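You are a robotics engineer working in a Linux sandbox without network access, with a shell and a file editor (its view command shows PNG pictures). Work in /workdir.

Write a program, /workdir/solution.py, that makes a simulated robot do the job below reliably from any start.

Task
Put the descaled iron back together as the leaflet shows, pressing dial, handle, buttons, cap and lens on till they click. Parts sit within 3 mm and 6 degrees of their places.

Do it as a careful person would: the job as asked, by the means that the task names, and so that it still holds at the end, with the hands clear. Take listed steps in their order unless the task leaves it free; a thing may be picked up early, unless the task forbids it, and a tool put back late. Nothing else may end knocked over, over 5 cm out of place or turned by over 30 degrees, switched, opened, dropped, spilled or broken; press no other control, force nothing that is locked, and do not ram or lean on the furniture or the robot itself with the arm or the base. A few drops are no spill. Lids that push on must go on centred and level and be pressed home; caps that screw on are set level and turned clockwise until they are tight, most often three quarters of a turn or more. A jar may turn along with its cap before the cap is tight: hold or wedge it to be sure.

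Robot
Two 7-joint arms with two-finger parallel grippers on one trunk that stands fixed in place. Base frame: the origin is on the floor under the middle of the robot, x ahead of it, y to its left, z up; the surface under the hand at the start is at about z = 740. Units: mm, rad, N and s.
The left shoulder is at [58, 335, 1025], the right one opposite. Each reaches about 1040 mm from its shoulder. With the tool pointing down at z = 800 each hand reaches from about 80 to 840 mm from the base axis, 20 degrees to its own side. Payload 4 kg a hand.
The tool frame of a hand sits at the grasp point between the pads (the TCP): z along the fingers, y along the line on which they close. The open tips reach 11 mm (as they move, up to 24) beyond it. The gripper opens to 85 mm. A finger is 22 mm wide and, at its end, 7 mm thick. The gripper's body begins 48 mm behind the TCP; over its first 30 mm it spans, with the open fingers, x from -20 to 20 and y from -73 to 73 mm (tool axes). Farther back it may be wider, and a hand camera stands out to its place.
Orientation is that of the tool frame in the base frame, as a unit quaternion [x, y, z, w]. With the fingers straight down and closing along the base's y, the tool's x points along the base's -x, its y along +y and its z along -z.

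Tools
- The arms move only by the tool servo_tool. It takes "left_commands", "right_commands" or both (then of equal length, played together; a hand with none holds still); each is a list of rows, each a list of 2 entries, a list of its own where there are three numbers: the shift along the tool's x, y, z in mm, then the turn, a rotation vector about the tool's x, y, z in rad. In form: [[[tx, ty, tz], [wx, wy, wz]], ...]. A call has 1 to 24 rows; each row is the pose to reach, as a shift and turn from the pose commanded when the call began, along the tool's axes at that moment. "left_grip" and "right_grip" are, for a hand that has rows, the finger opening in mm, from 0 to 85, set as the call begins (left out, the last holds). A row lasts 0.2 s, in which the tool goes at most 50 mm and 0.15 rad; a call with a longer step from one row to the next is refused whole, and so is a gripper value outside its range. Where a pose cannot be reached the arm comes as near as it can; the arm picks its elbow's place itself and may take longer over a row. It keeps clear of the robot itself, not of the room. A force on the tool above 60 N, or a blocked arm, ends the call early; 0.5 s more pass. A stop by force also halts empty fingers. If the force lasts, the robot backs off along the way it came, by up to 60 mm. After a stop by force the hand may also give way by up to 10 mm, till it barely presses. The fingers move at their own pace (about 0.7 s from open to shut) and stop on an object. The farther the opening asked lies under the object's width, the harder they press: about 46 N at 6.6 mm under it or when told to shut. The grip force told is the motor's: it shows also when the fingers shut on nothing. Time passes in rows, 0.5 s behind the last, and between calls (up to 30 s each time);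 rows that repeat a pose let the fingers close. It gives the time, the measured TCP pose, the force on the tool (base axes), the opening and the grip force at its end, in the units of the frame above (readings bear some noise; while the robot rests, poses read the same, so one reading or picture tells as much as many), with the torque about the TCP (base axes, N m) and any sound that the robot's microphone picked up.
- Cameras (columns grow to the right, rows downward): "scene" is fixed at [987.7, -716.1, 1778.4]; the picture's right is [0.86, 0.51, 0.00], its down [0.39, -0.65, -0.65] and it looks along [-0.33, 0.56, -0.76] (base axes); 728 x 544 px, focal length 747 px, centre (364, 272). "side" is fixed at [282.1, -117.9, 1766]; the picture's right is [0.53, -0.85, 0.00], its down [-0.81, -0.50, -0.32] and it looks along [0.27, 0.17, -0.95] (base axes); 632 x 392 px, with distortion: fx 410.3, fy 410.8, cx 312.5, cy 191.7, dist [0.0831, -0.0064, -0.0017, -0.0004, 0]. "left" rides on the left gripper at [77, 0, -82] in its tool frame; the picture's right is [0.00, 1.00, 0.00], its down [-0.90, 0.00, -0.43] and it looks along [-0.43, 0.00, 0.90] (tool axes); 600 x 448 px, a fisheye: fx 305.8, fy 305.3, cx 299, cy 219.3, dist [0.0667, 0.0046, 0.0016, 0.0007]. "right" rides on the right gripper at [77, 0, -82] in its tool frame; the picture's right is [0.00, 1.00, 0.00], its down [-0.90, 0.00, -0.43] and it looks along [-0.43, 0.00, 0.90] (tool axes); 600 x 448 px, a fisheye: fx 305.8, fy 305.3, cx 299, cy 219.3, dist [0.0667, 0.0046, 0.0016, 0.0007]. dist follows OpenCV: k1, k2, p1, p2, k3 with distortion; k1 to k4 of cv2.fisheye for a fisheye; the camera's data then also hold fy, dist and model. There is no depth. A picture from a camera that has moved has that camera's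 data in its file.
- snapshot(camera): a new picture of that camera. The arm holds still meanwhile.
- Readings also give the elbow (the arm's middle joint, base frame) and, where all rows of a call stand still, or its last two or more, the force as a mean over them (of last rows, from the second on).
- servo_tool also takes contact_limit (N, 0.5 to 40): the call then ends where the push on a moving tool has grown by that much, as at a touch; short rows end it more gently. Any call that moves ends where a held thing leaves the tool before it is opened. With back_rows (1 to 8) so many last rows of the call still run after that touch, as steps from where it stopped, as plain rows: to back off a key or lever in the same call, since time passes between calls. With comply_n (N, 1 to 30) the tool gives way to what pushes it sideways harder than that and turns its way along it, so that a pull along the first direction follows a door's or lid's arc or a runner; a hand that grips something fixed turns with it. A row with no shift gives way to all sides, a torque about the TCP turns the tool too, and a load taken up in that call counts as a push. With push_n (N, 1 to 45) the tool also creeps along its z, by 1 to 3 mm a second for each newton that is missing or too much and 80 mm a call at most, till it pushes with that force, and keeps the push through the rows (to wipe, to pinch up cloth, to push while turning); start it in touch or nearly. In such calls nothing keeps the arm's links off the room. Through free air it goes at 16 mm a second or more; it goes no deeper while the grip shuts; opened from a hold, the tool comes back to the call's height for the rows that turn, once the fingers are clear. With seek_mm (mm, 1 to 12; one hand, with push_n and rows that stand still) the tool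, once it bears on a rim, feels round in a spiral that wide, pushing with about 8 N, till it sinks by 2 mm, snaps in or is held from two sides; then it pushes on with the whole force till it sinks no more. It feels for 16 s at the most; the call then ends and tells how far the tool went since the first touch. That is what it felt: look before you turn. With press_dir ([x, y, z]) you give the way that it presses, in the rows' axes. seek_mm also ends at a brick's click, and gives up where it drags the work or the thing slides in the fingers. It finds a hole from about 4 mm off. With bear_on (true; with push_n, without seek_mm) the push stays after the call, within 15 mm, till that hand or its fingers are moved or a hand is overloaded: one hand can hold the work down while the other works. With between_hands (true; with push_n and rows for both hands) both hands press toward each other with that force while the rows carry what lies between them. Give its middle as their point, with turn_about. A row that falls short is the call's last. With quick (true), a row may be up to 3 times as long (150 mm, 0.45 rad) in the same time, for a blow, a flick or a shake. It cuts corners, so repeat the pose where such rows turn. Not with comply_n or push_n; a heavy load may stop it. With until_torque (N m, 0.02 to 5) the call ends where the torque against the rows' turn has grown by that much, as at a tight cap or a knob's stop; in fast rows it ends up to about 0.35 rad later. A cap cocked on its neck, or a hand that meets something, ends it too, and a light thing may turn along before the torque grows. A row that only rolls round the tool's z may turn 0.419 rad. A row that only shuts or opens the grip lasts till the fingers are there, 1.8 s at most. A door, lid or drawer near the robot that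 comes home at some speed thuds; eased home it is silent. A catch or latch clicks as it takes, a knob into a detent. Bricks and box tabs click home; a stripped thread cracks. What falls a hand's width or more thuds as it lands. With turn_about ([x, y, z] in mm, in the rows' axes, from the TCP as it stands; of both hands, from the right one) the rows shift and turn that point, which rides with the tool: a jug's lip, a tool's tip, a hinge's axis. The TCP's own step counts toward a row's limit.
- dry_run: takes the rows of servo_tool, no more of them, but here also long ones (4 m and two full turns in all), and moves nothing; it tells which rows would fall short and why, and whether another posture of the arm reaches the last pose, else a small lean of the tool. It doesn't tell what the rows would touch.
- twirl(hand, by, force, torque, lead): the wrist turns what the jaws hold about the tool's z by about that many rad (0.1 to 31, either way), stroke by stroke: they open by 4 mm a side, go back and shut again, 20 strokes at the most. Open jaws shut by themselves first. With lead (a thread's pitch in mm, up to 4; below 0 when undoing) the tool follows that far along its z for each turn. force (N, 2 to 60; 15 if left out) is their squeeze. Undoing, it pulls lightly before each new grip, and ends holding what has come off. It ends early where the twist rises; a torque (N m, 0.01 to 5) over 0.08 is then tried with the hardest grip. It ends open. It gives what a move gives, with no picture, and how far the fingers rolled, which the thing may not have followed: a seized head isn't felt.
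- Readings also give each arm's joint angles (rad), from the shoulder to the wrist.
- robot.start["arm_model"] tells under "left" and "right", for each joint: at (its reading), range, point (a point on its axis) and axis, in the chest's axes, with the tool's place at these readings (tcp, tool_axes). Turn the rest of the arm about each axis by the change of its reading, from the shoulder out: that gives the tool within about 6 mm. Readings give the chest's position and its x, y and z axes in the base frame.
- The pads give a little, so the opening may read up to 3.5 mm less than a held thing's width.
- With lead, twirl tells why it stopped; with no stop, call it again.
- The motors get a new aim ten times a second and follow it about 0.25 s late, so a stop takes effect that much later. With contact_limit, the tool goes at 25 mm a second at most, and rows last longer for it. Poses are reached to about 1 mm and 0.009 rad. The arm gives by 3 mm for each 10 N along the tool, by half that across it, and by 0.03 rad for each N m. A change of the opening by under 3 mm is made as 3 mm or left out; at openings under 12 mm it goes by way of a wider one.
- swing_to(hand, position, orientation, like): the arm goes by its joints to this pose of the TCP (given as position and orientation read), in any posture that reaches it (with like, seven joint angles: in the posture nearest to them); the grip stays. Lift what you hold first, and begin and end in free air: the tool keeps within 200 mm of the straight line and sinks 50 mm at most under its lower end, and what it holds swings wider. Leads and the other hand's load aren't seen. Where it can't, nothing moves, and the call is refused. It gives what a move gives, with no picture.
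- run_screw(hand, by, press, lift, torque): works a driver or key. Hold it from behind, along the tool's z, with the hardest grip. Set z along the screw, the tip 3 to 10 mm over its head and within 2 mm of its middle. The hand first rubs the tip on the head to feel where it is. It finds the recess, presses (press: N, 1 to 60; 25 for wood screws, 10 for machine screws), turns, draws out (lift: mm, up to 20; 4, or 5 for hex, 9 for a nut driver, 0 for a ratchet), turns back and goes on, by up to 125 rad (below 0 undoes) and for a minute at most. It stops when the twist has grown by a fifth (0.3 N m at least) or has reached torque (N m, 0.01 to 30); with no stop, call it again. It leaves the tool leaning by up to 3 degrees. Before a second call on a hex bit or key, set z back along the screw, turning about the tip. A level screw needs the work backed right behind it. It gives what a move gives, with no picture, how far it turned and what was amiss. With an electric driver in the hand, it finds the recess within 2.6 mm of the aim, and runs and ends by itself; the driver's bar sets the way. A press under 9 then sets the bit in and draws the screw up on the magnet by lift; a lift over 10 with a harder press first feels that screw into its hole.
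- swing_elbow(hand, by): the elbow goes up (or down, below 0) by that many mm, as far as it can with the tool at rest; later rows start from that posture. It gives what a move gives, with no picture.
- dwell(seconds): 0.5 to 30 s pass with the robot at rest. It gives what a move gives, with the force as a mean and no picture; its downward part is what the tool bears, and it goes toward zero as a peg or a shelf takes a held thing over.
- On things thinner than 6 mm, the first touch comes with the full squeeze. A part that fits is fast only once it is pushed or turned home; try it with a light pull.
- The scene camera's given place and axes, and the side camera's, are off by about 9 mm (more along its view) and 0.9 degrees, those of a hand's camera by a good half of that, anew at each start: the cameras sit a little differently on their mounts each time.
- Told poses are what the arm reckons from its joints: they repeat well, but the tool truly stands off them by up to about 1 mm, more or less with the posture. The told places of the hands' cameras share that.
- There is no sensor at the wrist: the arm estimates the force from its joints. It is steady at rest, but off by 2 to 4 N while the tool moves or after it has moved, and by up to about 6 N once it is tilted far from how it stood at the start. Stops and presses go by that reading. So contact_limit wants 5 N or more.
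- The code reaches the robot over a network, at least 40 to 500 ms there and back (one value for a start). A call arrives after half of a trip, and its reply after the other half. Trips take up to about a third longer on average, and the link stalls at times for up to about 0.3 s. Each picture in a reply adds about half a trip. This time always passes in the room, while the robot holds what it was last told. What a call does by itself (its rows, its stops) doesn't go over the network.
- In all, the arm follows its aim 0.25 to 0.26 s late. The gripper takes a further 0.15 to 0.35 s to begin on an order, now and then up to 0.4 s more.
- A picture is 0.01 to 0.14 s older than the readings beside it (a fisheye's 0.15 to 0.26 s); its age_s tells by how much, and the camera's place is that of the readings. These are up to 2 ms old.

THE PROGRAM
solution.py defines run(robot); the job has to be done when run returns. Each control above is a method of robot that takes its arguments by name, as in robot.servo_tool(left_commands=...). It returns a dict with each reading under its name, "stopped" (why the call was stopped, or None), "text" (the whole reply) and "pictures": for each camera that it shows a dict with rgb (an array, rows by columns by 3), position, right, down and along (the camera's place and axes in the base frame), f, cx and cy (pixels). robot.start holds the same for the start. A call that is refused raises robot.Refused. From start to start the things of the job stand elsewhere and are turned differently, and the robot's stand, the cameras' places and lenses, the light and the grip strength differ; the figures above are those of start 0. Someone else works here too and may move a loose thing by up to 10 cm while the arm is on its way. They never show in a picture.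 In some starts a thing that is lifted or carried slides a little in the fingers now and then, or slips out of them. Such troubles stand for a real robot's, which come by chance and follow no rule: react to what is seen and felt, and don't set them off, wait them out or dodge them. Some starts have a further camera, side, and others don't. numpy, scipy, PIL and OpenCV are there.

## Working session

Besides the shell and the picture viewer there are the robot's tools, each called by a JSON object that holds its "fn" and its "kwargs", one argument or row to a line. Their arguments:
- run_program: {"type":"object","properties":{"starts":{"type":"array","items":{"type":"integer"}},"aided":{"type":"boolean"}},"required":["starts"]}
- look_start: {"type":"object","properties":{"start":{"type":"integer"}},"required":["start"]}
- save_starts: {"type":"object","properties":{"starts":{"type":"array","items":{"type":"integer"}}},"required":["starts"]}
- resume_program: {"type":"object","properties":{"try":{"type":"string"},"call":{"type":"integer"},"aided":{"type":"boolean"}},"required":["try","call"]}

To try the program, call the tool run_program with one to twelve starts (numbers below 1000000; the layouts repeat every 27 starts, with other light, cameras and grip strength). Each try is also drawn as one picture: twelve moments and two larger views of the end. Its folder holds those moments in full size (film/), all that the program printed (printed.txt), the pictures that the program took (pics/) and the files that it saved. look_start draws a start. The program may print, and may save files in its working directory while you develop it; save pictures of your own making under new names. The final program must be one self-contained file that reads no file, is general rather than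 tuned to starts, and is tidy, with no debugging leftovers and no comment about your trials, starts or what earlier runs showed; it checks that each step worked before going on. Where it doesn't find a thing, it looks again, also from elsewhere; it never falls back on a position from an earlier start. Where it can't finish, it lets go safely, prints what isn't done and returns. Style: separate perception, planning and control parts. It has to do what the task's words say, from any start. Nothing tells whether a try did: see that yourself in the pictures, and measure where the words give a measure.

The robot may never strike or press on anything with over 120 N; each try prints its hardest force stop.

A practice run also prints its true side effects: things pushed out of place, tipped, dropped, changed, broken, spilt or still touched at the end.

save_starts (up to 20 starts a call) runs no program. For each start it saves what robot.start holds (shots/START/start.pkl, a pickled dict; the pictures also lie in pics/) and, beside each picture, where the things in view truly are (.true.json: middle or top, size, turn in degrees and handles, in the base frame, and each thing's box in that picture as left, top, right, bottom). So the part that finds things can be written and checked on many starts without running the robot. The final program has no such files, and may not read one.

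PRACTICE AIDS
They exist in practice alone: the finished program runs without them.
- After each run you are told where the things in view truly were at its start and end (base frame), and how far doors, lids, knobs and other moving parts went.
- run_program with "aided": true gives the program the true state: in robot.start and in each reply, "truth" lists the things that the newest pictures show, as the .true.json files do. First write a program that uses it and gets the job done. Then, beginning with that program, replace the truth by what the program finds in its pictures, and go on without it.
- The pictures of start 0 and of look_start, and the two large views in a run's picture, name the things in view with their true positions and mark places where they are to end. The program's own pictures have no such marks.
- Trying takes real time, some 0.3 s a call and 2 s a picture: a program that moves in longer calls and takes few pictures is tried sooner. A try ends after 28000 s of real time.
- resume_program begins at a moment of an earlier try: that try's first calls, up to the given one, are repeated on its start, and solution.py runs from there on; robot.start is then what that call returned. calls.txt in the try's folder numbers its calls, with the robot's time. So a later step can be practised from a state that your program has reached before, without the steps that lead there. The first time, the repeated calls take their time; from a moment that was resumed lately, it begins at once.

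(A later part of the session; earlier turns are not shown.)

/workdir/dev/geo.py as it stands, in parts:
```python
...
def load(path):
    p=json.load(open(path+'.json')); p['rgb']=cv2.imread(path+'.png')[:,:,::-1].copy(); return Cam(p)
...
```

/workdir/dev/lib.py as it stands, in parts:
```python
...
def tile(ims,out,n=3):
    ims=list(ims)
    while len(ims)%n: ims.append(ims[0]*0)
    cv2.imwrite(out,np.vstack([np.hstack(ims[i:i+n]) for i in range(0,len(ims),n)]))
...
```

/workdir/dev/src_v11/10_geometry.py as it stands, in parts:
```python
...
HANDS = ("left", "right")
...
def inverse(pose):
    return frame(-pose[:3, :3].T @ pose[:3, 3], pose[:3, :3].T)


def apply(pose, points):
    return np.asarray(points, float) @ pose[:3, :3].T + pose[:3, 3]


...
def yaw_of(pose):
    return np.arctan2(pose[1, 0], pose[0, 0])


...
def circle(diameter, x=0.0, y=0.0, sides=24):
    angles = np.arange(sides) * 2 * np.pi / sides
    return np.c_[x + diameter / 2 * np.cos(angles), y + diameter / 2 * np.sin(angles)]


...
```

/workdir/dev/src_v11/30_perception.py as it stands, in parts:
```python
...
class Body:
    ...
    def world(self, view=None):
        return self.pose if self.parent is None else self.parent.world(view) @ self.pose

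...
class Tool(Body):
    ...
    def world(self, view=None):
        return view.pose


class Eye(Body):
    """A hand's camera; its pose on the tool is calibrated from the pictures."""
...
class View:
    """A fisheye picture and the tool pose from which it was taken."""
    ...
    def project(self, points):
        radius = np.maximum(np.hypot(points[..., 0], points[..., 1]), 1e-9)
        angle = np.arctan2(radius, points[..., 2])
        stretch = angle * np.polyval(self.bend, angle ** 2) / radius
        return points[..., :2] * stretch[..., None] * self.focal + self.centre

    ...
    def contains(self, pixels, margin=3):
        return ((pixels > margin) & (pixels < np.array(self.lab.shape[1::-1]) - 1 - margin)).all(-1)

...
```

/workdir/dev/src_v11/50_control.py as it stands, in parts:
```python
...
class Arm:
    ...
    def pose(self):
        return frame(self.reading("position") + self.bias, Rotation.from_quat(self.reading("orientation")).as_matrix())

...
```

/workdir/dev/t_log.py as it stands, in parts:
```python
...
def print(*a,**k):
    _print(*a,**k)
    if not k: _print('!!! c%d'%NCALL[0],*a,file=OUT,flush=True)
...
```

{"fn": "run_program", "kwargs": {
  "starts": [20,21,22,23,24,25]
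}}

```text
start 20: the program ran to its end; ended at 1971 s after 759 calls; force stops 0; side effects: none; picture: runs/035_start20/film.png
truly, at the start (base frame, mm): steel iron soleplate middle [457.0, 101.0, 762.0], turned -86.0 degrees; cream thermostat middle [327.0, -44.0, 759.0], turned 20.0 degrees; red steam seal middle [296.0, 64.0, 756.0], turned 89.0 degrees; dark heat skirt middle [522.0, 328.0, 748.0], turned 3.0 degrees; teal water tank middle [427.0, -110.0, 767.0], turned -104.0 degrees; white heel rest middle [596.0, 481.0, 772.0], turned -167.0 degrees; white piston pump middle [342.0, 151.0, 777.0], turned -90.0 degrees; white piston pump middle [342.0, 101.0, 777.0], turned -90.0 degrees; green anti-scale rod middle [342.0, 50.0, 796.0], turned -90.0 degrees; yellow heat dial middle [568.0, -97.0, 747.0], turned 76.0 degrees; iron handle middle [348.0, 444.0, 755.0], turned 82.0 degrees; blue pump button middle [583.0, -189.0, 747.0], turned 157.0 degrees; blue pump button middle [566.0, 206.0, 747.0], turned -56.0 degrees; white filler cap middle [676.0, -178.0, 748.0], turned 64.0 degrees; orange pilot lens middle [437.0, -203.0, 747.0], turned 68.0 degrees; wooden parts rack middle [342.0, 126.0, 760.0], turned -90.0 degrees
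truly, at the end (base frame, mm): steel iron soleplate middle [457.0, 101.0, 762.0], turned -86.0 degrees; cream thermostat middle [455.0, 140.0, 767.0], turned 94.0 degrees; red steam seal middle [296.0, 64.0, 756.0], turned 89.0 degrees; dark heat skirt middle [522.0, 328.0, 748.0], turned 3.0 degrees; teal water tank middle [427.0, -110.0, 767.0], turned -104.0 degrees; white heel rest middle [596.0, 481.0, 772.0], turned -167.0 degrees; white piston pump middle [342.0, 151.0, 777.0], turned -90.0 degrees; white piston pump middle [342.0, 101.0, 777.0], turned -90.0 degrees; green anti-scale rod middle [342.0, 50.0, 796.0], turned -90.0 degrees; yellow heat dial middle [568.0, -97.0, 747.0], turned 76.0 degrees; iron handle middle [348.0, 444.0, 755.0], turned 82.0 degrees; blue pump button middle [583.0, -189.0, 747.0], turned 157.0 degrees; blue pump button middle [566.0, 206.0, 747.0], turned -56.0 degrees; white filler cap middle [676.0, -178.0, 748.0], turned 64.0 degrees; orange pilot lens middle [437.0, -203.0, 747.0], turned 68.0 degrees
Setback: the left arm stopped in row 4 (left hand): the held thing left the tool; the commanded pose is now the measured one.
Setback: the seal is nowhere to be seen.
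Setback: the seal is nowhere to be seen.
Setback: the seal is nowhere to be seen.
Setback: the seal is nowhere to be seen.
Setback: the seal is nowhere to be seen.
Setback: the seal is nowhere to be seen.
Setback: the seal is nowhere to be seen.
Setback: the seal is nowhere to be seen.
Not done: seal, skirt, tank, heel rest, dial, pump, pump, handle, button, button, rod, cap, lens.

start 21: the program ran to its end; ended at 1349 s after 647 calls; force stops 0; side effects: none; picture: runs/035_start21/film.png
truly, at the start (base frame, mm): steel iron soleplate middle [584.0, -62.0, 762.0], turned 114.0 degrees; cream thermostat middle [496.0, -400.0, 759.0], turned -1.0 degrees; red steam seal middle [454.0, 0.0, 756.0], turned -110.0 degrees; dark heat skirt middle [561.0, 172.0, 748.0], turned 1.0 degrees; teal water tank middle [625.0, -306.0, 767.0], turned 33.0 degrees; white heel rest middle [610.0, 302.0, 772.0], turned -37.0 degrees; white piston pump middle [406.0, -85.0, 777.0], turned -88.0 degrees; white piston pump middle [407.0, -135.0, 777.0], turned -88.0 degrees; green anti-scale rod middle [409.0, -186.0, 796.0], turned -88.0 degrees; yellow heat dial middle [383.0, -301.0, 747.0], turned 70.0 degrees; iron handle middle [410.0, 304.0, 755.0], turned -89.0 degrees; blue pump button middle [435.0, 87.0, 747.0], turned 156.0 degrees; blue pump button middle [508.0, -225.0, 747.0], turned 105.0 degrees; white filler cap middle [421.0, -481.0, 748.0], turned 115.0 degrees; orange pilot lens middle [356.0, -158.0, 747.0], turned -122.0 degrees; wooden parts rack middle [407.0, -110.0, 760.0], turned -88.0 degrees
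truly, at the end (base frame, mm): steel iron soleplate middle [585.0, -62.0, 762.0], turned 114.0 degrees; cream thermostat middle [601.0, -98.0, 767.0], turned 115.0 degrees; red steam seal middle [565.0, -17.0, 764.0], turned -104.0 degrees; dark heat skirt middle [586.0, -64.0, 764.0], turned 113.0 degrees; teal water tank middle [568.0, -21.0, 799.0], turned 113.0 degrees; white heel rest middle [622.0, -145.0, 804.0], turned 113.0 degrees; white piston pump middle [566.0, -49.0, 827.0], turned -99.0 degrees; white piston pump middle [589.0, -39.0, 827.0], turned -112.0 degrees; green anti-scale rod middle [567.0, -17.0, 820.0], turned 8.0 degrees; yellow heat dial middle [601.0, -98.0, 783.0], turned 176.0 degrees; iron handle middle [594.0, -82.0, 841.0], turned 113.0 degrees; blue pump button middle [590.0, -39.0, 857.0], turned 135.0 degrees; blue pump button middle [567.0, -49.0, 857.0], turned 145.0 degrees; white filler cap middle [554.0, 11.0, 804.0], turned 33.0 degrees; orange pilot lens middle [622.0, -145.0, 857.0], turned -114.0 degrees
Setback: the left arm stopped in row 5 (left hand): the held thing left the tool; the commanded pose is now the measured one.
The iron is back together.

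start 22: the program ran to its end; ended at 1913 s after 911 calls; force stops 0; side effects: none; picture: runs/035_start22/film.png
truly, at the start (base frame, mm): steel iron soleplate middle [685.0, 118.0, 762.0], turned -73.0 degrees; cream thermostat middle [773.0, -175.0, 759.0], turned 99.0 degrees; red steam seal middle [631.0, 430.0, 756.0], turned 89.0 degrees; dark heat skirt middle [726.0, 340.0, 748.0], turned -5.0 degrees; teal water tank middle [680.0, -103.0, 767.0], turned 174.0 degrees; white heel rest middle [794.0, 517.0, 772.0], turned -164.0 degrees; white piston pump middle [547.0, 176.0, 777.0], turned -92.0 degrees; white piston pump middle [545.0, 126.0, 777.0], turned -92.0 degrees; green anti-scale rod middle [544.0, 75.0, 796.0], turned -92.0 degrees; yellow heat dial middle [644.0, -311.0, 747.0], turned 135.0 degrees; iron handle middle [544.0, 351.0, 755.0], turned -98.0 degrees; blue pump button middle [583.0, -218.0, 747.0], turned -158.0 degrees; blue pump button middle [507.0, -110.0, 747.0], turned 41.0 degrees; white filler cap middle [991.0, -113.0, 748.0], turned 49.0 degrees; orange pilot lens middle [723.0, -198.0, 747.0], turned 24.0 degrees; wooden parts rack middle [546.0, 151.0, 760.0], turned -92.0 degrees
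truly, at the end (base frame, mm): steel iron soleplate middle [685.0, 118.0, 762.0], turned -73.0 degrees; cream thermostat middle [674.0, 155.0, 767.0], turned 108.0 degrees; red steam seal middle [700.0, 71.0, 764.0], turned -2.0 degrees; dark heat skirt middle [685.0, 119.0, 764.0], turned -73.0 degrees; teal water tank middle [699.0, 77.0, 799.0], turned -71.0 degrees; white heel rest middle [658.0, 205.0, 804.0], turned -72.0 degrees; white piston pump middle [703.0, 104.0, 827.0], turned -101.0 degrees; white piston pump middle [680.0, 96.0, 827.0], turned -41.0 degrees; green anti-scale rod middle [701.0, 72.0, 820.0], turned -116.0 degrees; yellow heat dial middle [674.0, 155.0, 783.0], turned 153.0 degrees; iron handle middle [680.0, 139.0, 841.0], turned -72.0 degrees; blue pump button middle [704.0, 104.0, 857.0], turned -110.0 degrees; blue pump button middle [680.0, 96.0, 857.0], turned 104.0 degrees; white filler cap middle [991.0, -113.0, 748.0], turned 49.0 degrees; orange pilot lens middle [723.0, -198.0, 747.0], turned 24.0 degrees
Setback: the cap is not where it was.
Setback: the cap is not where it was.
Setback: the cap is not where it was.
Setback: the cap is not where it was.
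Setback: the cap is not where it was.
Setback: the cap is not where it was.
Setback: the cap is not where it was.
Setback: the cap is not where it was.
Not done: cap, lens.

start 23: the program ran to its end; ended at 2685 s after 989 calls; force stops 0; side effects: none; picture: runs/035_start23/film.png
truly, at the start (base frame, mm): steel iron soleplate middle [764.0, -22.0, 762.0], turned -100.0 degrees; cream thermostat middle [661.0, -293.0, 759.0], turned -153.0 degrees; red steam seal middle [643.0, 77.0, 756.0], turned 47.0 degrees; dark heat skirt middle [702.0, 197.0, 748.0], turned 14.0 degrees; teal water tank middle [770.0, -225.0, 767.0], turned 107.0 degrees; white heel rest middle [742.0, 398.0, 772.0], turned 170.0 degrees; white piston pump middle [555.0, -29.0, 777.0], turned -86.0 degrees; white piston pump middle [559.0, -78.0, 777.0], turned -86.0 degrees; green anti-scale rod middle [563.0, -129.0, 796.0], turned -86.0 degrees; yellow heat dial middle [569.0, -393.0, 747.0], turned -141.0 degrees; iron handle middle [532.0, 304.0, 755.0], turned 94.0 degrees; blue pump button middle [624.0, -230.0, 747.0], turned -38.0 degrees; blue pump button middle [609.0, -188.0, 747.0], turned -73.0 degrees; white filler cap middle [740.0, -320.0, 748.0], turned -18.0 degrees; orange pilot lens middle [580.0, -303.0, 747.0], turned -14.0 degrees; wooden parts rack middle [557.0, -53.0, 760.0], turned -86.0 degrees
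truly, at the end (base frame, mm): steel iron soleplate middle [750.0, -22.0, 762.0], turned -97.0 degrees; cream thermostat middle [755.0, 17.0, 767.0], turned -96.0 degrees; red steam seal middle [744.0, -71.0, 764.0], turned 41.0 degrees; dark heat skirt middle [749.0, -21.0, 764.0], turned -97.0 degrees; teal water tank middle [745.0, -66.0, 799.0], turned -97.0 degrees; white heel rest middle [761.0, 68.0, 804.0], turned -99.0 degrees; white piston pump middle [761.0, -42.0, 827.0], turned -97.0 degrees; white piston pump middle [736.0, -39.0, 829.0], turned -65.0 degrees; green anti-scale rod middle [563.0, -130.0, 796.0], turned -86.0 degrees; yellow heat dial middle [755.0, 17.0, 783.0], turned -88.0 degrees; iron handle middle [637.0, 21.0, 764.0], turned -132.0 degrees; blue pump button middle [624.0, -230.0, 747.0], turned -38.0 degrees; blue pump button middle [609.0, -188.0, 747.0], turned -73.0 degrees; white filler cap middle [740.0, -320.0, 748.0], turned -18.0 degrees; orange pilot lens middle [580.0, -303.0, 747.0], turned -14.0 degrees
Setback: the thermostat is not where it was.
Setback: the right arm stopped in row 5 (right hand): the held thing left the tool; the commanded pose is now the measured one.
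Setback: the right arm stopped in row 6 (right hand): the held thing left the tool; the commanded pose is now the measured one.
Setback: the handle is nowhere to be seen.
Setback: the handle is nowhere to be seen.
Setback: the handle is nowhere to be seen.
Setback: the handle is nowhere to be seen.
Setback: the handle is nowhere to be seen.
Setback: the handle is nowhere to be seen.
Setback: the handle is nowhere to be seen.
Not done: handle, button, button, rod, cap, lens.

start 24: the program ran to its end; ended at 1511 s after 742 calls; force stops 0; side effects: none; picture: runs/035_start24/film.png
truly, at the start (base frame, mm): steel iron soleplate middle [608.0, 68.0, 762.0], turned 111.0 degrees; cream thermostat middle [568.0, -223.0, 759.0], turned 49.0 degrees; red steam seal middle [470.0, -102.0, 756.0], turned 110.0 degrees; dark heat skirt middle [560.0, 352.0, 748.0], turned 9.0 degrees; teal water tank middle [462.0, -345.0, 767.0], turned -62.0 degrees; white heel rest middle [386.0, 366.0, 772.0], turned -151.0 degrees; white piston pump middle [438.0, 165.0, 777.0], turned -81.0 degrees; white piston pump middle [446.0, 116.0, 777.0], turned -81.0 degrees; green anti-scale rod middle [454.0, 66.0, 796.0], turned -81.0 degrees; yellow heat dial middle [617.0, -322.0, 747.0], turned -29.0 degrees; iron handle middle [586.0, 539.0, 755.0], turned -4.0 degrees; blue pump button middle [355.0, 236.0, 747.0], turned -123.0 degrees; blue pump button middle [800.0, -102.0, 747.0], turned -122.0 degrees; white filler cap middle [353.0, 84.0, 748.0], turned -180.0 degrees; orange pilot lens middle [443.0, -37.0, 747.0], turned 152.0 degrees; wooden parts rack middle [442.0, 141.0, 760.0], turned -81.0 degrees
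truly, at the end (base frame, mm): steel iron soleplate middle [609.0, 67.0, 762.0], turned 111.0 degrees; cream thermostat middle [624.0, 31.0, 767.0], turned 112.0 degrees; red steam seal middle [592.0, 113.0, 764.0], turned 161.0 degrees; dark heat skirt middle [610.0, 66.0, 764.0], turned 111.0 degrees; teal water tank middle [594.0, 109.0, 799.0], turned 110.0 degrees; white heel rest middle [642.0, -17.0, 804.0], turned 110.0 degrees; white piston pump middle [591.0, 81.0, 827.0], turned -85.0 degrees; white piston pump middle [615.0, 90.0, 827.0], turned -40.0 degrees; green anti-scale rod middle [593.0, 113.0, 820.0], turned -114.0 degrees; yellow heat dial middle [624.0, 31.0, 783.0], turned 67.0 degrees; iron handle middle [618.0, 47.0, 841.0], turned 111.0 degrees; blue pump button middle [592.0, 81.0, 857.0], turned -117.0 degrees; blue pump button middle [616.0, 90.0, 857.0], turned -162.0 degrees; white filler cap middle [582.0, 142.0, 804.0], turned 111.0 degrees; orange pilot lens middle [643.0, -17.0, 857.0], turned 143.0 degrees
Setback: the handle does not go home.
Setback: the lens is not where it was.
The iron is back together.

start 25: the program ran to its end; ended at 1227 s after 618 calls; force stops 0; side effects: none; picture: runs/035_start25/film.png
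truly, at the start (base frame, mm): steel iron soleplate middle [497.0, 168.0, 762.0], turned -88.0 degrees; cream thermostat middle [351.0, -241.0, 759.0], turned 76.0 degrees; red steam seal middle [382.0, 315.0, 756.0], turned -146.0 degrees; dark heat skirt middle [641.0, 483.0, 748.0], turned 101.0 degrees; teal water tank middle [533.0, -122.0, 767.0], turned 126.0 degrees; white heel rest middle [475.0, 482.0, 772.0], turned 15.0 degrees; white piston pump middle [339.0, 112.0, 777.0], turned -73.0 degrees; white piston pump middle [354.0, 64.0, 777.0], turned -73.0 degrees; green anti-scale rod middle [369.0, 15.0, 796.0], turned -73.0 degrees; yellow heat dial middle [620.0, -251.0, 747.0], turned -107.0 degrees; iron handle middle [342.0, 454.0, 755.0], turned 112.0 degrees; blue pump button middle [452.0, 367.0, 747.0], turned 92.0 degrees; blue pump button middle [459.0, -31.0, 747.0], turned 162.0 degrees; white filler cap middle [454.0, -229.0, 748.0], turned 176.0 degrees; orange pilot lens middle [636.0, -36.0, 747.0], turned -39.0 degrees; wooden parts rack middle [347.0, 88.0, 760.0], turned -73.0 degrees
truly, at the end (base frame, mm): steel iron soleplate middle [498.0, 168.0, 762.0], turned -88.0 degrees; cream thermostat middle [497.0, 207.0, 767.0], turned 93.0 degrees; red steam seal middle [499.0, 119.0, 764.0], turned -175.0 degrees; dark heat skirt middle [498.0, 170.0, 764.0], turned -88.0 degrees; teal water tank middle [499.0, 124.0, 799.0], turned -88.0 degrees; white heel rest middle [495.0, 258.0, 804.0], turned -88.0 degrees; white piston pump middle [512.0, 149.0, 827.0], turned -43.0 degrees; white piston pump middle [486.0, 148.0, 827.0], turned -43.0 degrees; green anti-scale rod middle [500.0, 119.0, 820.0], turned -120.0 degrees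; yellow heat dial middle [497.0, 207.0, 783.0], turned -30.0 degrees; iron handle middle [498.0, 189.0, 841.0], turned -88.0 degrees; blue pump button middle [487.0, 148.0, 857.0], turned 94.0 degrees; blue pump button middle [512.0, 149.0, 857.0], turned -151.0 degrees; white filler cap middle [501.0, 89.0, 804.0], turned -62.0 degrees; orange pilot lens middle [495.0, 258.0, 857.0], turned -36.0 degrees
Setback: the tank is not where it was.
The iron is back together.
```

```bash
cd /workdir; ls runs/035_start22/pics | head -5; ls runs/035_start22/pics | wc -l; ls runs/035_start22/pics | tail -4; cat runs/035_start22/pics/$(ls runs/035_start22/pics | grep json | tail -1); python3 - <<'E'
import cv2,numpy as np
ims=[cv2.imread(f'/workdir/runs/035_start{s}/film.png') for s in (20,22,23)]
cv2.imwrite('/workdir/v/a.png',np.vstack([im[600:] for im in ims]))
E
```

```text
000_left.json
000_left.png
000_right.json
000_right.png
000_scene.json
390
966_right.json
966_right.png
970_right.json
970_right.png
{"position": [413.8, -395.3, 851.9], "right": [0.9075, 0.4201, -0.0009], "down": [0.2957, -0.6373, 0.7117], "along": [0.2984, -0.646, -0.7025], "f": 305.8, "cx": 299.0, "cy": 219.3, "fy": 305.3, "dist": [0.0667, 0.0046, 0.0016, 0.0007], "model": "fisheye", "age_s": 0.227}
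```

View /workdir/v/a.png

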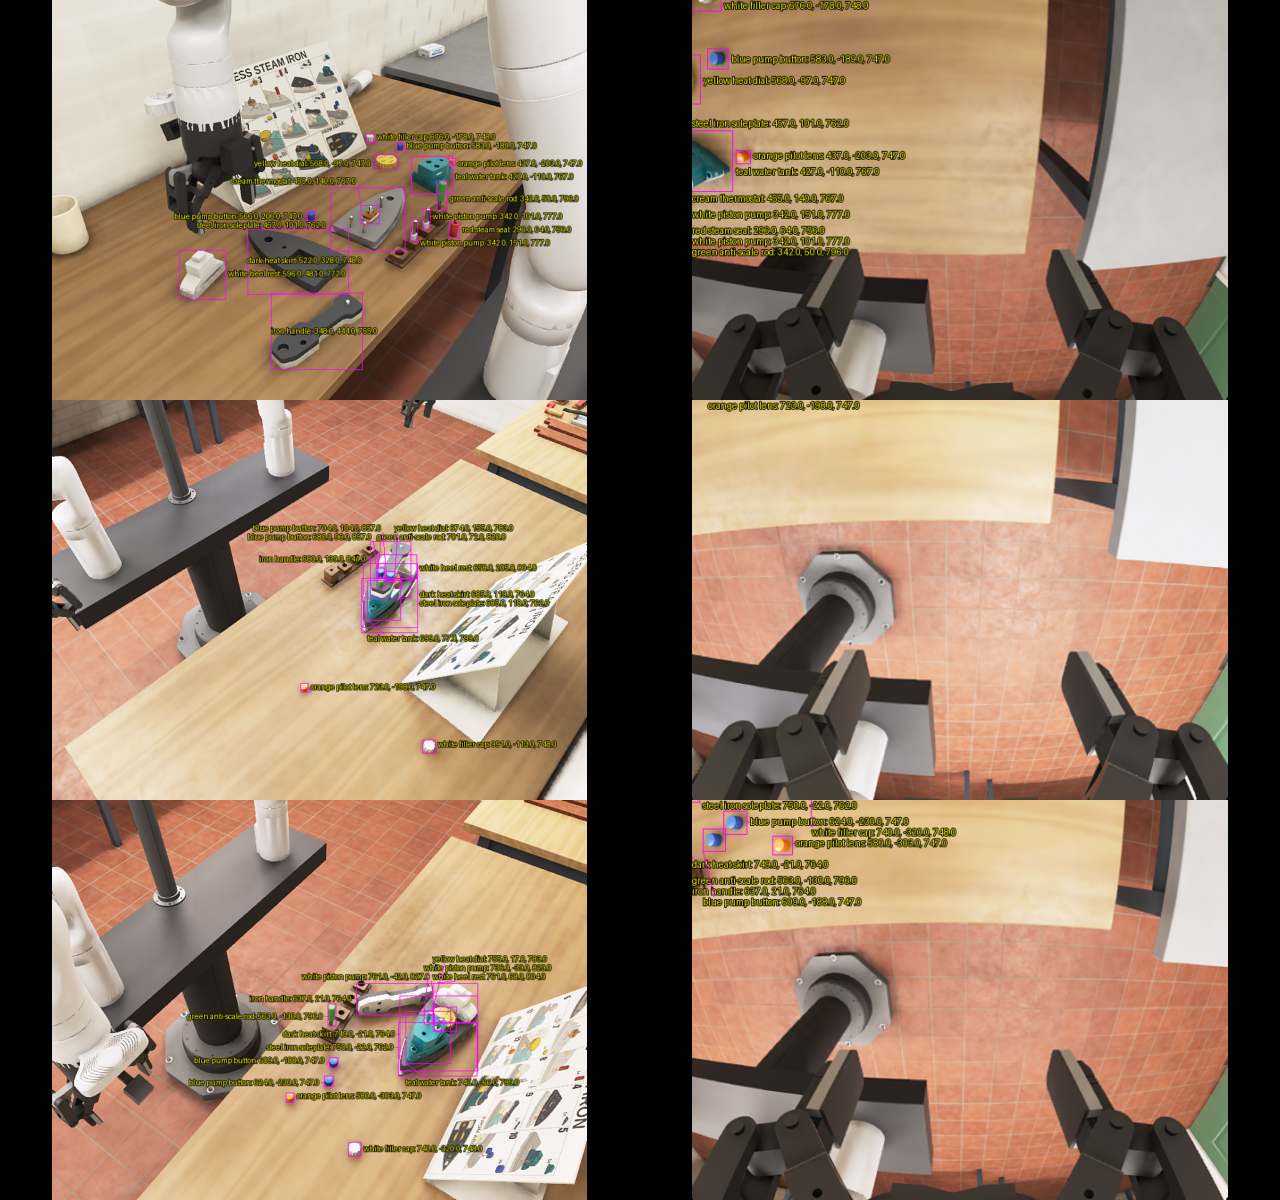

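```bash
cd /workdir; free -g | head -2; for d in runs/033_* runs/034_* runs/035_*; do echo $d $(stat -c %y $d/pics/000_left.png | cut -c12-19) $(stat -c %y $d/calls.txt | cut -c12-19) $(stat -c %y $d/film.png | cut -c12-19) $(ls $d/pics/*.png | wc -l); done; cat dev/sim.py | head -60; ls shots | tr '\n' ' '
```

```text
               total        used        free      shared  buff/cache   available
Mem:               3           0           3           0           0           3
runs/033_start14 00:00:00 00:00:00 00:00:00 100
runs/033_start15 00:00:00 00:00:00 00:00:00 166
runs/033_start16 00:00:00 00:00:00 00:00:00 196
runs/033_start17 00:00:00 00:00:00 00:00:00 98
runs/033_start18 00:00:00 00:00:00 00:00:00 110
runs/033_start19 00:00:00 00:00:00 00:00:00 137
runs/034_start16 00:00:00 00:00:00 38
runs/035_start20 00:00:00 00:00:00 00:00:00 195
runs/035_start21 00:00:00 00:00:00 00:00:00 117
runs/035_start22 00:00:00 00:00:00 00:00:00 195
runs/035_start23 00:00:00 00:00:00 00:00:00 226
runs/035_start24 00:00:00 00:00:00 00:00:00 136
runs/035_start25 00:00:00 00:00:00 00:00:00 114
# offline run of the planner over whole layouts with an ideal arm
import sys,os
exec(open('/workdir/dev/lib.py').read().replace('/workdir/src/','/workdir/'+os.environ.get('SRC','src')+'/'))
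if not os.path.exists('/workdir/dev/layouts.pkl'):
    out={}
    for s in range(14):
        T=pickle.load(open(glob.glob(f'/workdir/runs/00[89]_start{s}/log.pkl')[0],'rb'))[1]; out[s]=[(b.kind.name,b.pose) for b in truth_bodies(T)]
    pickle.dump(out,open('/workdir/dev/layouts.pkl','wb'))
LAY=pickle.load(open('/workdir/dev/layouts.pkl','rb'))
class SimArm(Arm):
    def __init__(s,hand): s.hand=hand; s.eye=Eye(); s.aim=frame((490,220*SIDE[hand],1020),pointing_down(0)); s.load=s.plan=None; s.parked=False; s.clicks=0; s.first_view=None; s.w=85; s.Q=[]; s.rows=0; s.near=99; s.want=0
    pose=property(lambda s:s.aim); width=property(lambda s:s.w)
    def reading(s,n): return joint_angles(s.hand,s.aim) if 'joint' in n else np.zeros(3)
    def call(s,*a,**k): pass
    def look(s): return None
    def servo(s,poses,grip=None,bearing=False,**o):
        for p in poses:
            q=joint_angles(s.hand,p); s.Q.append(np.full(7,np.nan) if q is None else q)
            s.near=min(s.near,clearance(apply(p,np.vstack([CAMERA_AND_WRIST.points,gripper_at(85).corners])),J.tall_things))
        s.rows+=len(poses); s.aim=poses[-1]; s.parked=False
        if grip is not None: s.w=grip or s.want
        return True
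    def feel_down(s,goal,*a,**k): s.servo([goal]); return 0.
    def bear_down(s,*a,**k): s.clicks+=1; return 0.
Bench.track=lambda *a:True; Bench.track_held=lambda *a:None; Bench.take_stock=lambda *a:None; Job.gauge=lambda *a:True
_th=Job.take_hold
def th(j,part,plan):
    j.arms[plan.hand].want=plan.width-1; j.costs.append('%s%s%.0f'%(part.kind.name[:2],plan.hand[0].upper(),plan.cost)); return _th(j,part,plan)
Job.take_hold=th
def sim(s,jitter=0,seed=0):
    global J
    j=J=Job.__new__(Job); j.arms={h:SimArm(h) for h in HANDS}; b=j.bench=Bench([a.eye for a in j.arms.values()]); j.costs=[]; left=list(LAY[s]); rng=np.random.default_rng(seed)
    j.steps=[Step(k,b.first(c),frame(x)) for k,c,x in STEPS]; j.last_hand,j.first_stand='left',None
    M=level(*rng.uniform(-jitter,jitter,2)*(.5,1),0)
    for t in b.things:
        if t.parent is None and t.kind is not LEAFLET:
            i=[n for n,p in left].index(t.kind.name); t.put(M@left.pop(i)[1])
    sp=b.first(SOLEPLATE).pose; x,y,a=pickle.load(open('/workdir/dev/leaves.pkl','rb')).get(s,(max(815,sp[0,3]+150),sp[1,3]+60,0)); b.first(LEAFLET).put(M@level(x,y,TABLE,np.radians(a)))
    b.table=cv2.convexHull(np.vstack([apply(t.world(),t.kind.shape.solids[0].corners)[:,:2] for t in b.placed()]).astype('f4')).reshape(-1,2)
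    t0=time.time(); j.assemble(); j.withdraw(); Q=np.vstack([a.Q[1:] for a in j.arms.values()]); dq=max(np.nanmax(abs(np.diff(a.Q,axis=0))) for a in j.arms.values())
    print(s,'done',sum(x.done for x in j.steps),'rows',sum(a.rows for a in j.arms.values()),'nan',np.isnan(Q[:,0]).sum(),'q5 %.1f q6 %.2f..%.2f q7 %.2f dq %.1f leaf %.0f'%(np.nanmax(abs(Q[:,4])),np.nanmin(Q[:,5]),np.nanmax(Q[:,5]),np.nanmax(abs(Q[:,6])),dq,min(a.near for a in j.arms.values())),' '.join(j.costs),'%ds'%(time.time()-t0),flush=True)
if __name__=='__main__':
    for s in sys.argv[1:]: sim(int(s),int(os.environ.get('JIT',0)),int(s)+int(os.environ.get('SEED',0)))
0 1 10 11 12 13 2 3 4 5 6 7 8 9 stat: cannot statx 'runs/034_start16/pics/000_left.png': No such file or directory
```

```bash
cd /workdir; cat > dev/p1.py <<'E'
exec(open('/workdir/dev/lib.py').read())
import json,os
from PIL import Image
def pics(run):
    out=[]
    for f in sorted(glob.glob(f'/workdir/runs/{run}/pics/*.png'),key=lambda f:int(os.path.basename(f).split('_')[0])):
        n,h=os.path.basename(f)[:-4].split('_')[:2]
        if h in HANDS: out.append((int(n),h,f))
    return out
def views_of(items,eyes,w=85):
    V=[]
    for n,h,f in items:
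        p=json.load(open(f[:-4]+'.json')); p['rgb']=np.array(Image.open(f).convert('RGB')); v=View(eyes[h],p,w); v.n=n; V.append(v)
    return V
def show(b): return ' '.join('%s %s'%(t.kind.name[:4]+('*' if t.kind.righted else ''),'MISSING' if t.pose is None else '%d,%d/%d'%(*t.pose[:2,3],np.degrees(yaw_of(t.pose)))) for t in b.things if t.parent is None)
E
cat > /tmp/a.py <<'E'
exec(open('/workdir/dev/p1.py').read())
P=pics('035_start22'); eyes={h:Eye() for h in HANDS}; V=views_of(P[:20],eyes); print([(v.n,v.pose[:3,3].round().tolist()) for v in V])
ims=[]
for v in V:
    im=(v.rgb[:,:,::-1]*255).astype('u1').copy(); q=apply(inverse(v.eye.world(v)),[991,-113,750]); u=v.project(q)
    if v.contains(u): cv2.circle(im,tuple(u.round().astype(int)),16,(255,0,255),1); cv2.putText(im,str(v.n),(5,20),0,0.7,(0,0,255),2); ims.append(im)
tile(ims[:6],'/workdir/v/a.png')
P=pics('035_start23'); print([(n,h[0]) for n,h,f in P[60:110]])
E
python3 /tmp/a.py
```

```text
[(0, [500.0, 211.0, 1045.0]), (0, [530.0, -127.0, 991.0]), (9, [600.0, 411.0, 990.0]), (14, [620.0, 110.0, 990.0]), (19, [641.0, 150.0, 960.0]), (23, [570.0, 170.0, 910.0]), (28, [600.0, 420.0, 990.0]), (33, [600.0, -410.0, 990.0]), (38, [619.0, -110.0, 990.0]), (43, [640.0, -150.0, 961.0]), (47, [570.0, -170.0, 910.0]), (52, [599.0, -420.0, 990.0]), (57, [769.0, -179.0, 893.0]), (61, [768.0, -177.0, 813.0]), (67, [768.0, -179.0, 816.0]), (72, [625.0, 140.0, 837.0]), (76, [669.0, 152.0, 797.0]), (89, [676.0, 155.0, 834.0]), (99, [628.0, 428.0, 898.0]), (102, [630.0, 427.0, 818.0])]
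[(317, 'l'), (322, 'l'), (327, 'l'), (330, 'l'), (345, 'r'), (355, 'l'), (358, 'l'), (363, 'l'), (367, 'l'), (371, 'l'), (379, 'l'), (387, 'l'), (391, 'l'), (400, 'r'), (403, 'r'), (408, 'r'), (414, 'r'), (417, 'r'), (431, 'r'), (441, 'r'), (444, 'r'), (449, 'r'), (452, 'r'), (455, 'r'), (470, 'r'), (481, 'r'), (484, 'r'), (489, 'r'), (492, 'r'), (495, 'r'), (514, 'r'), (525, 'l'), (528, 'l'), (533, 'l'), (537, 'l'), (548, 'r'), (551, 'r'), (556, 'r'), (562, 'r'), (565, 'r'), (569, 'r'), (574, 'r'), (578, 'r'), (583, 'l'), (587, 'l'), (590, 'l'), (594, 'l'), (598, 'l'), (603, 'l'), (606, 'l')]
```

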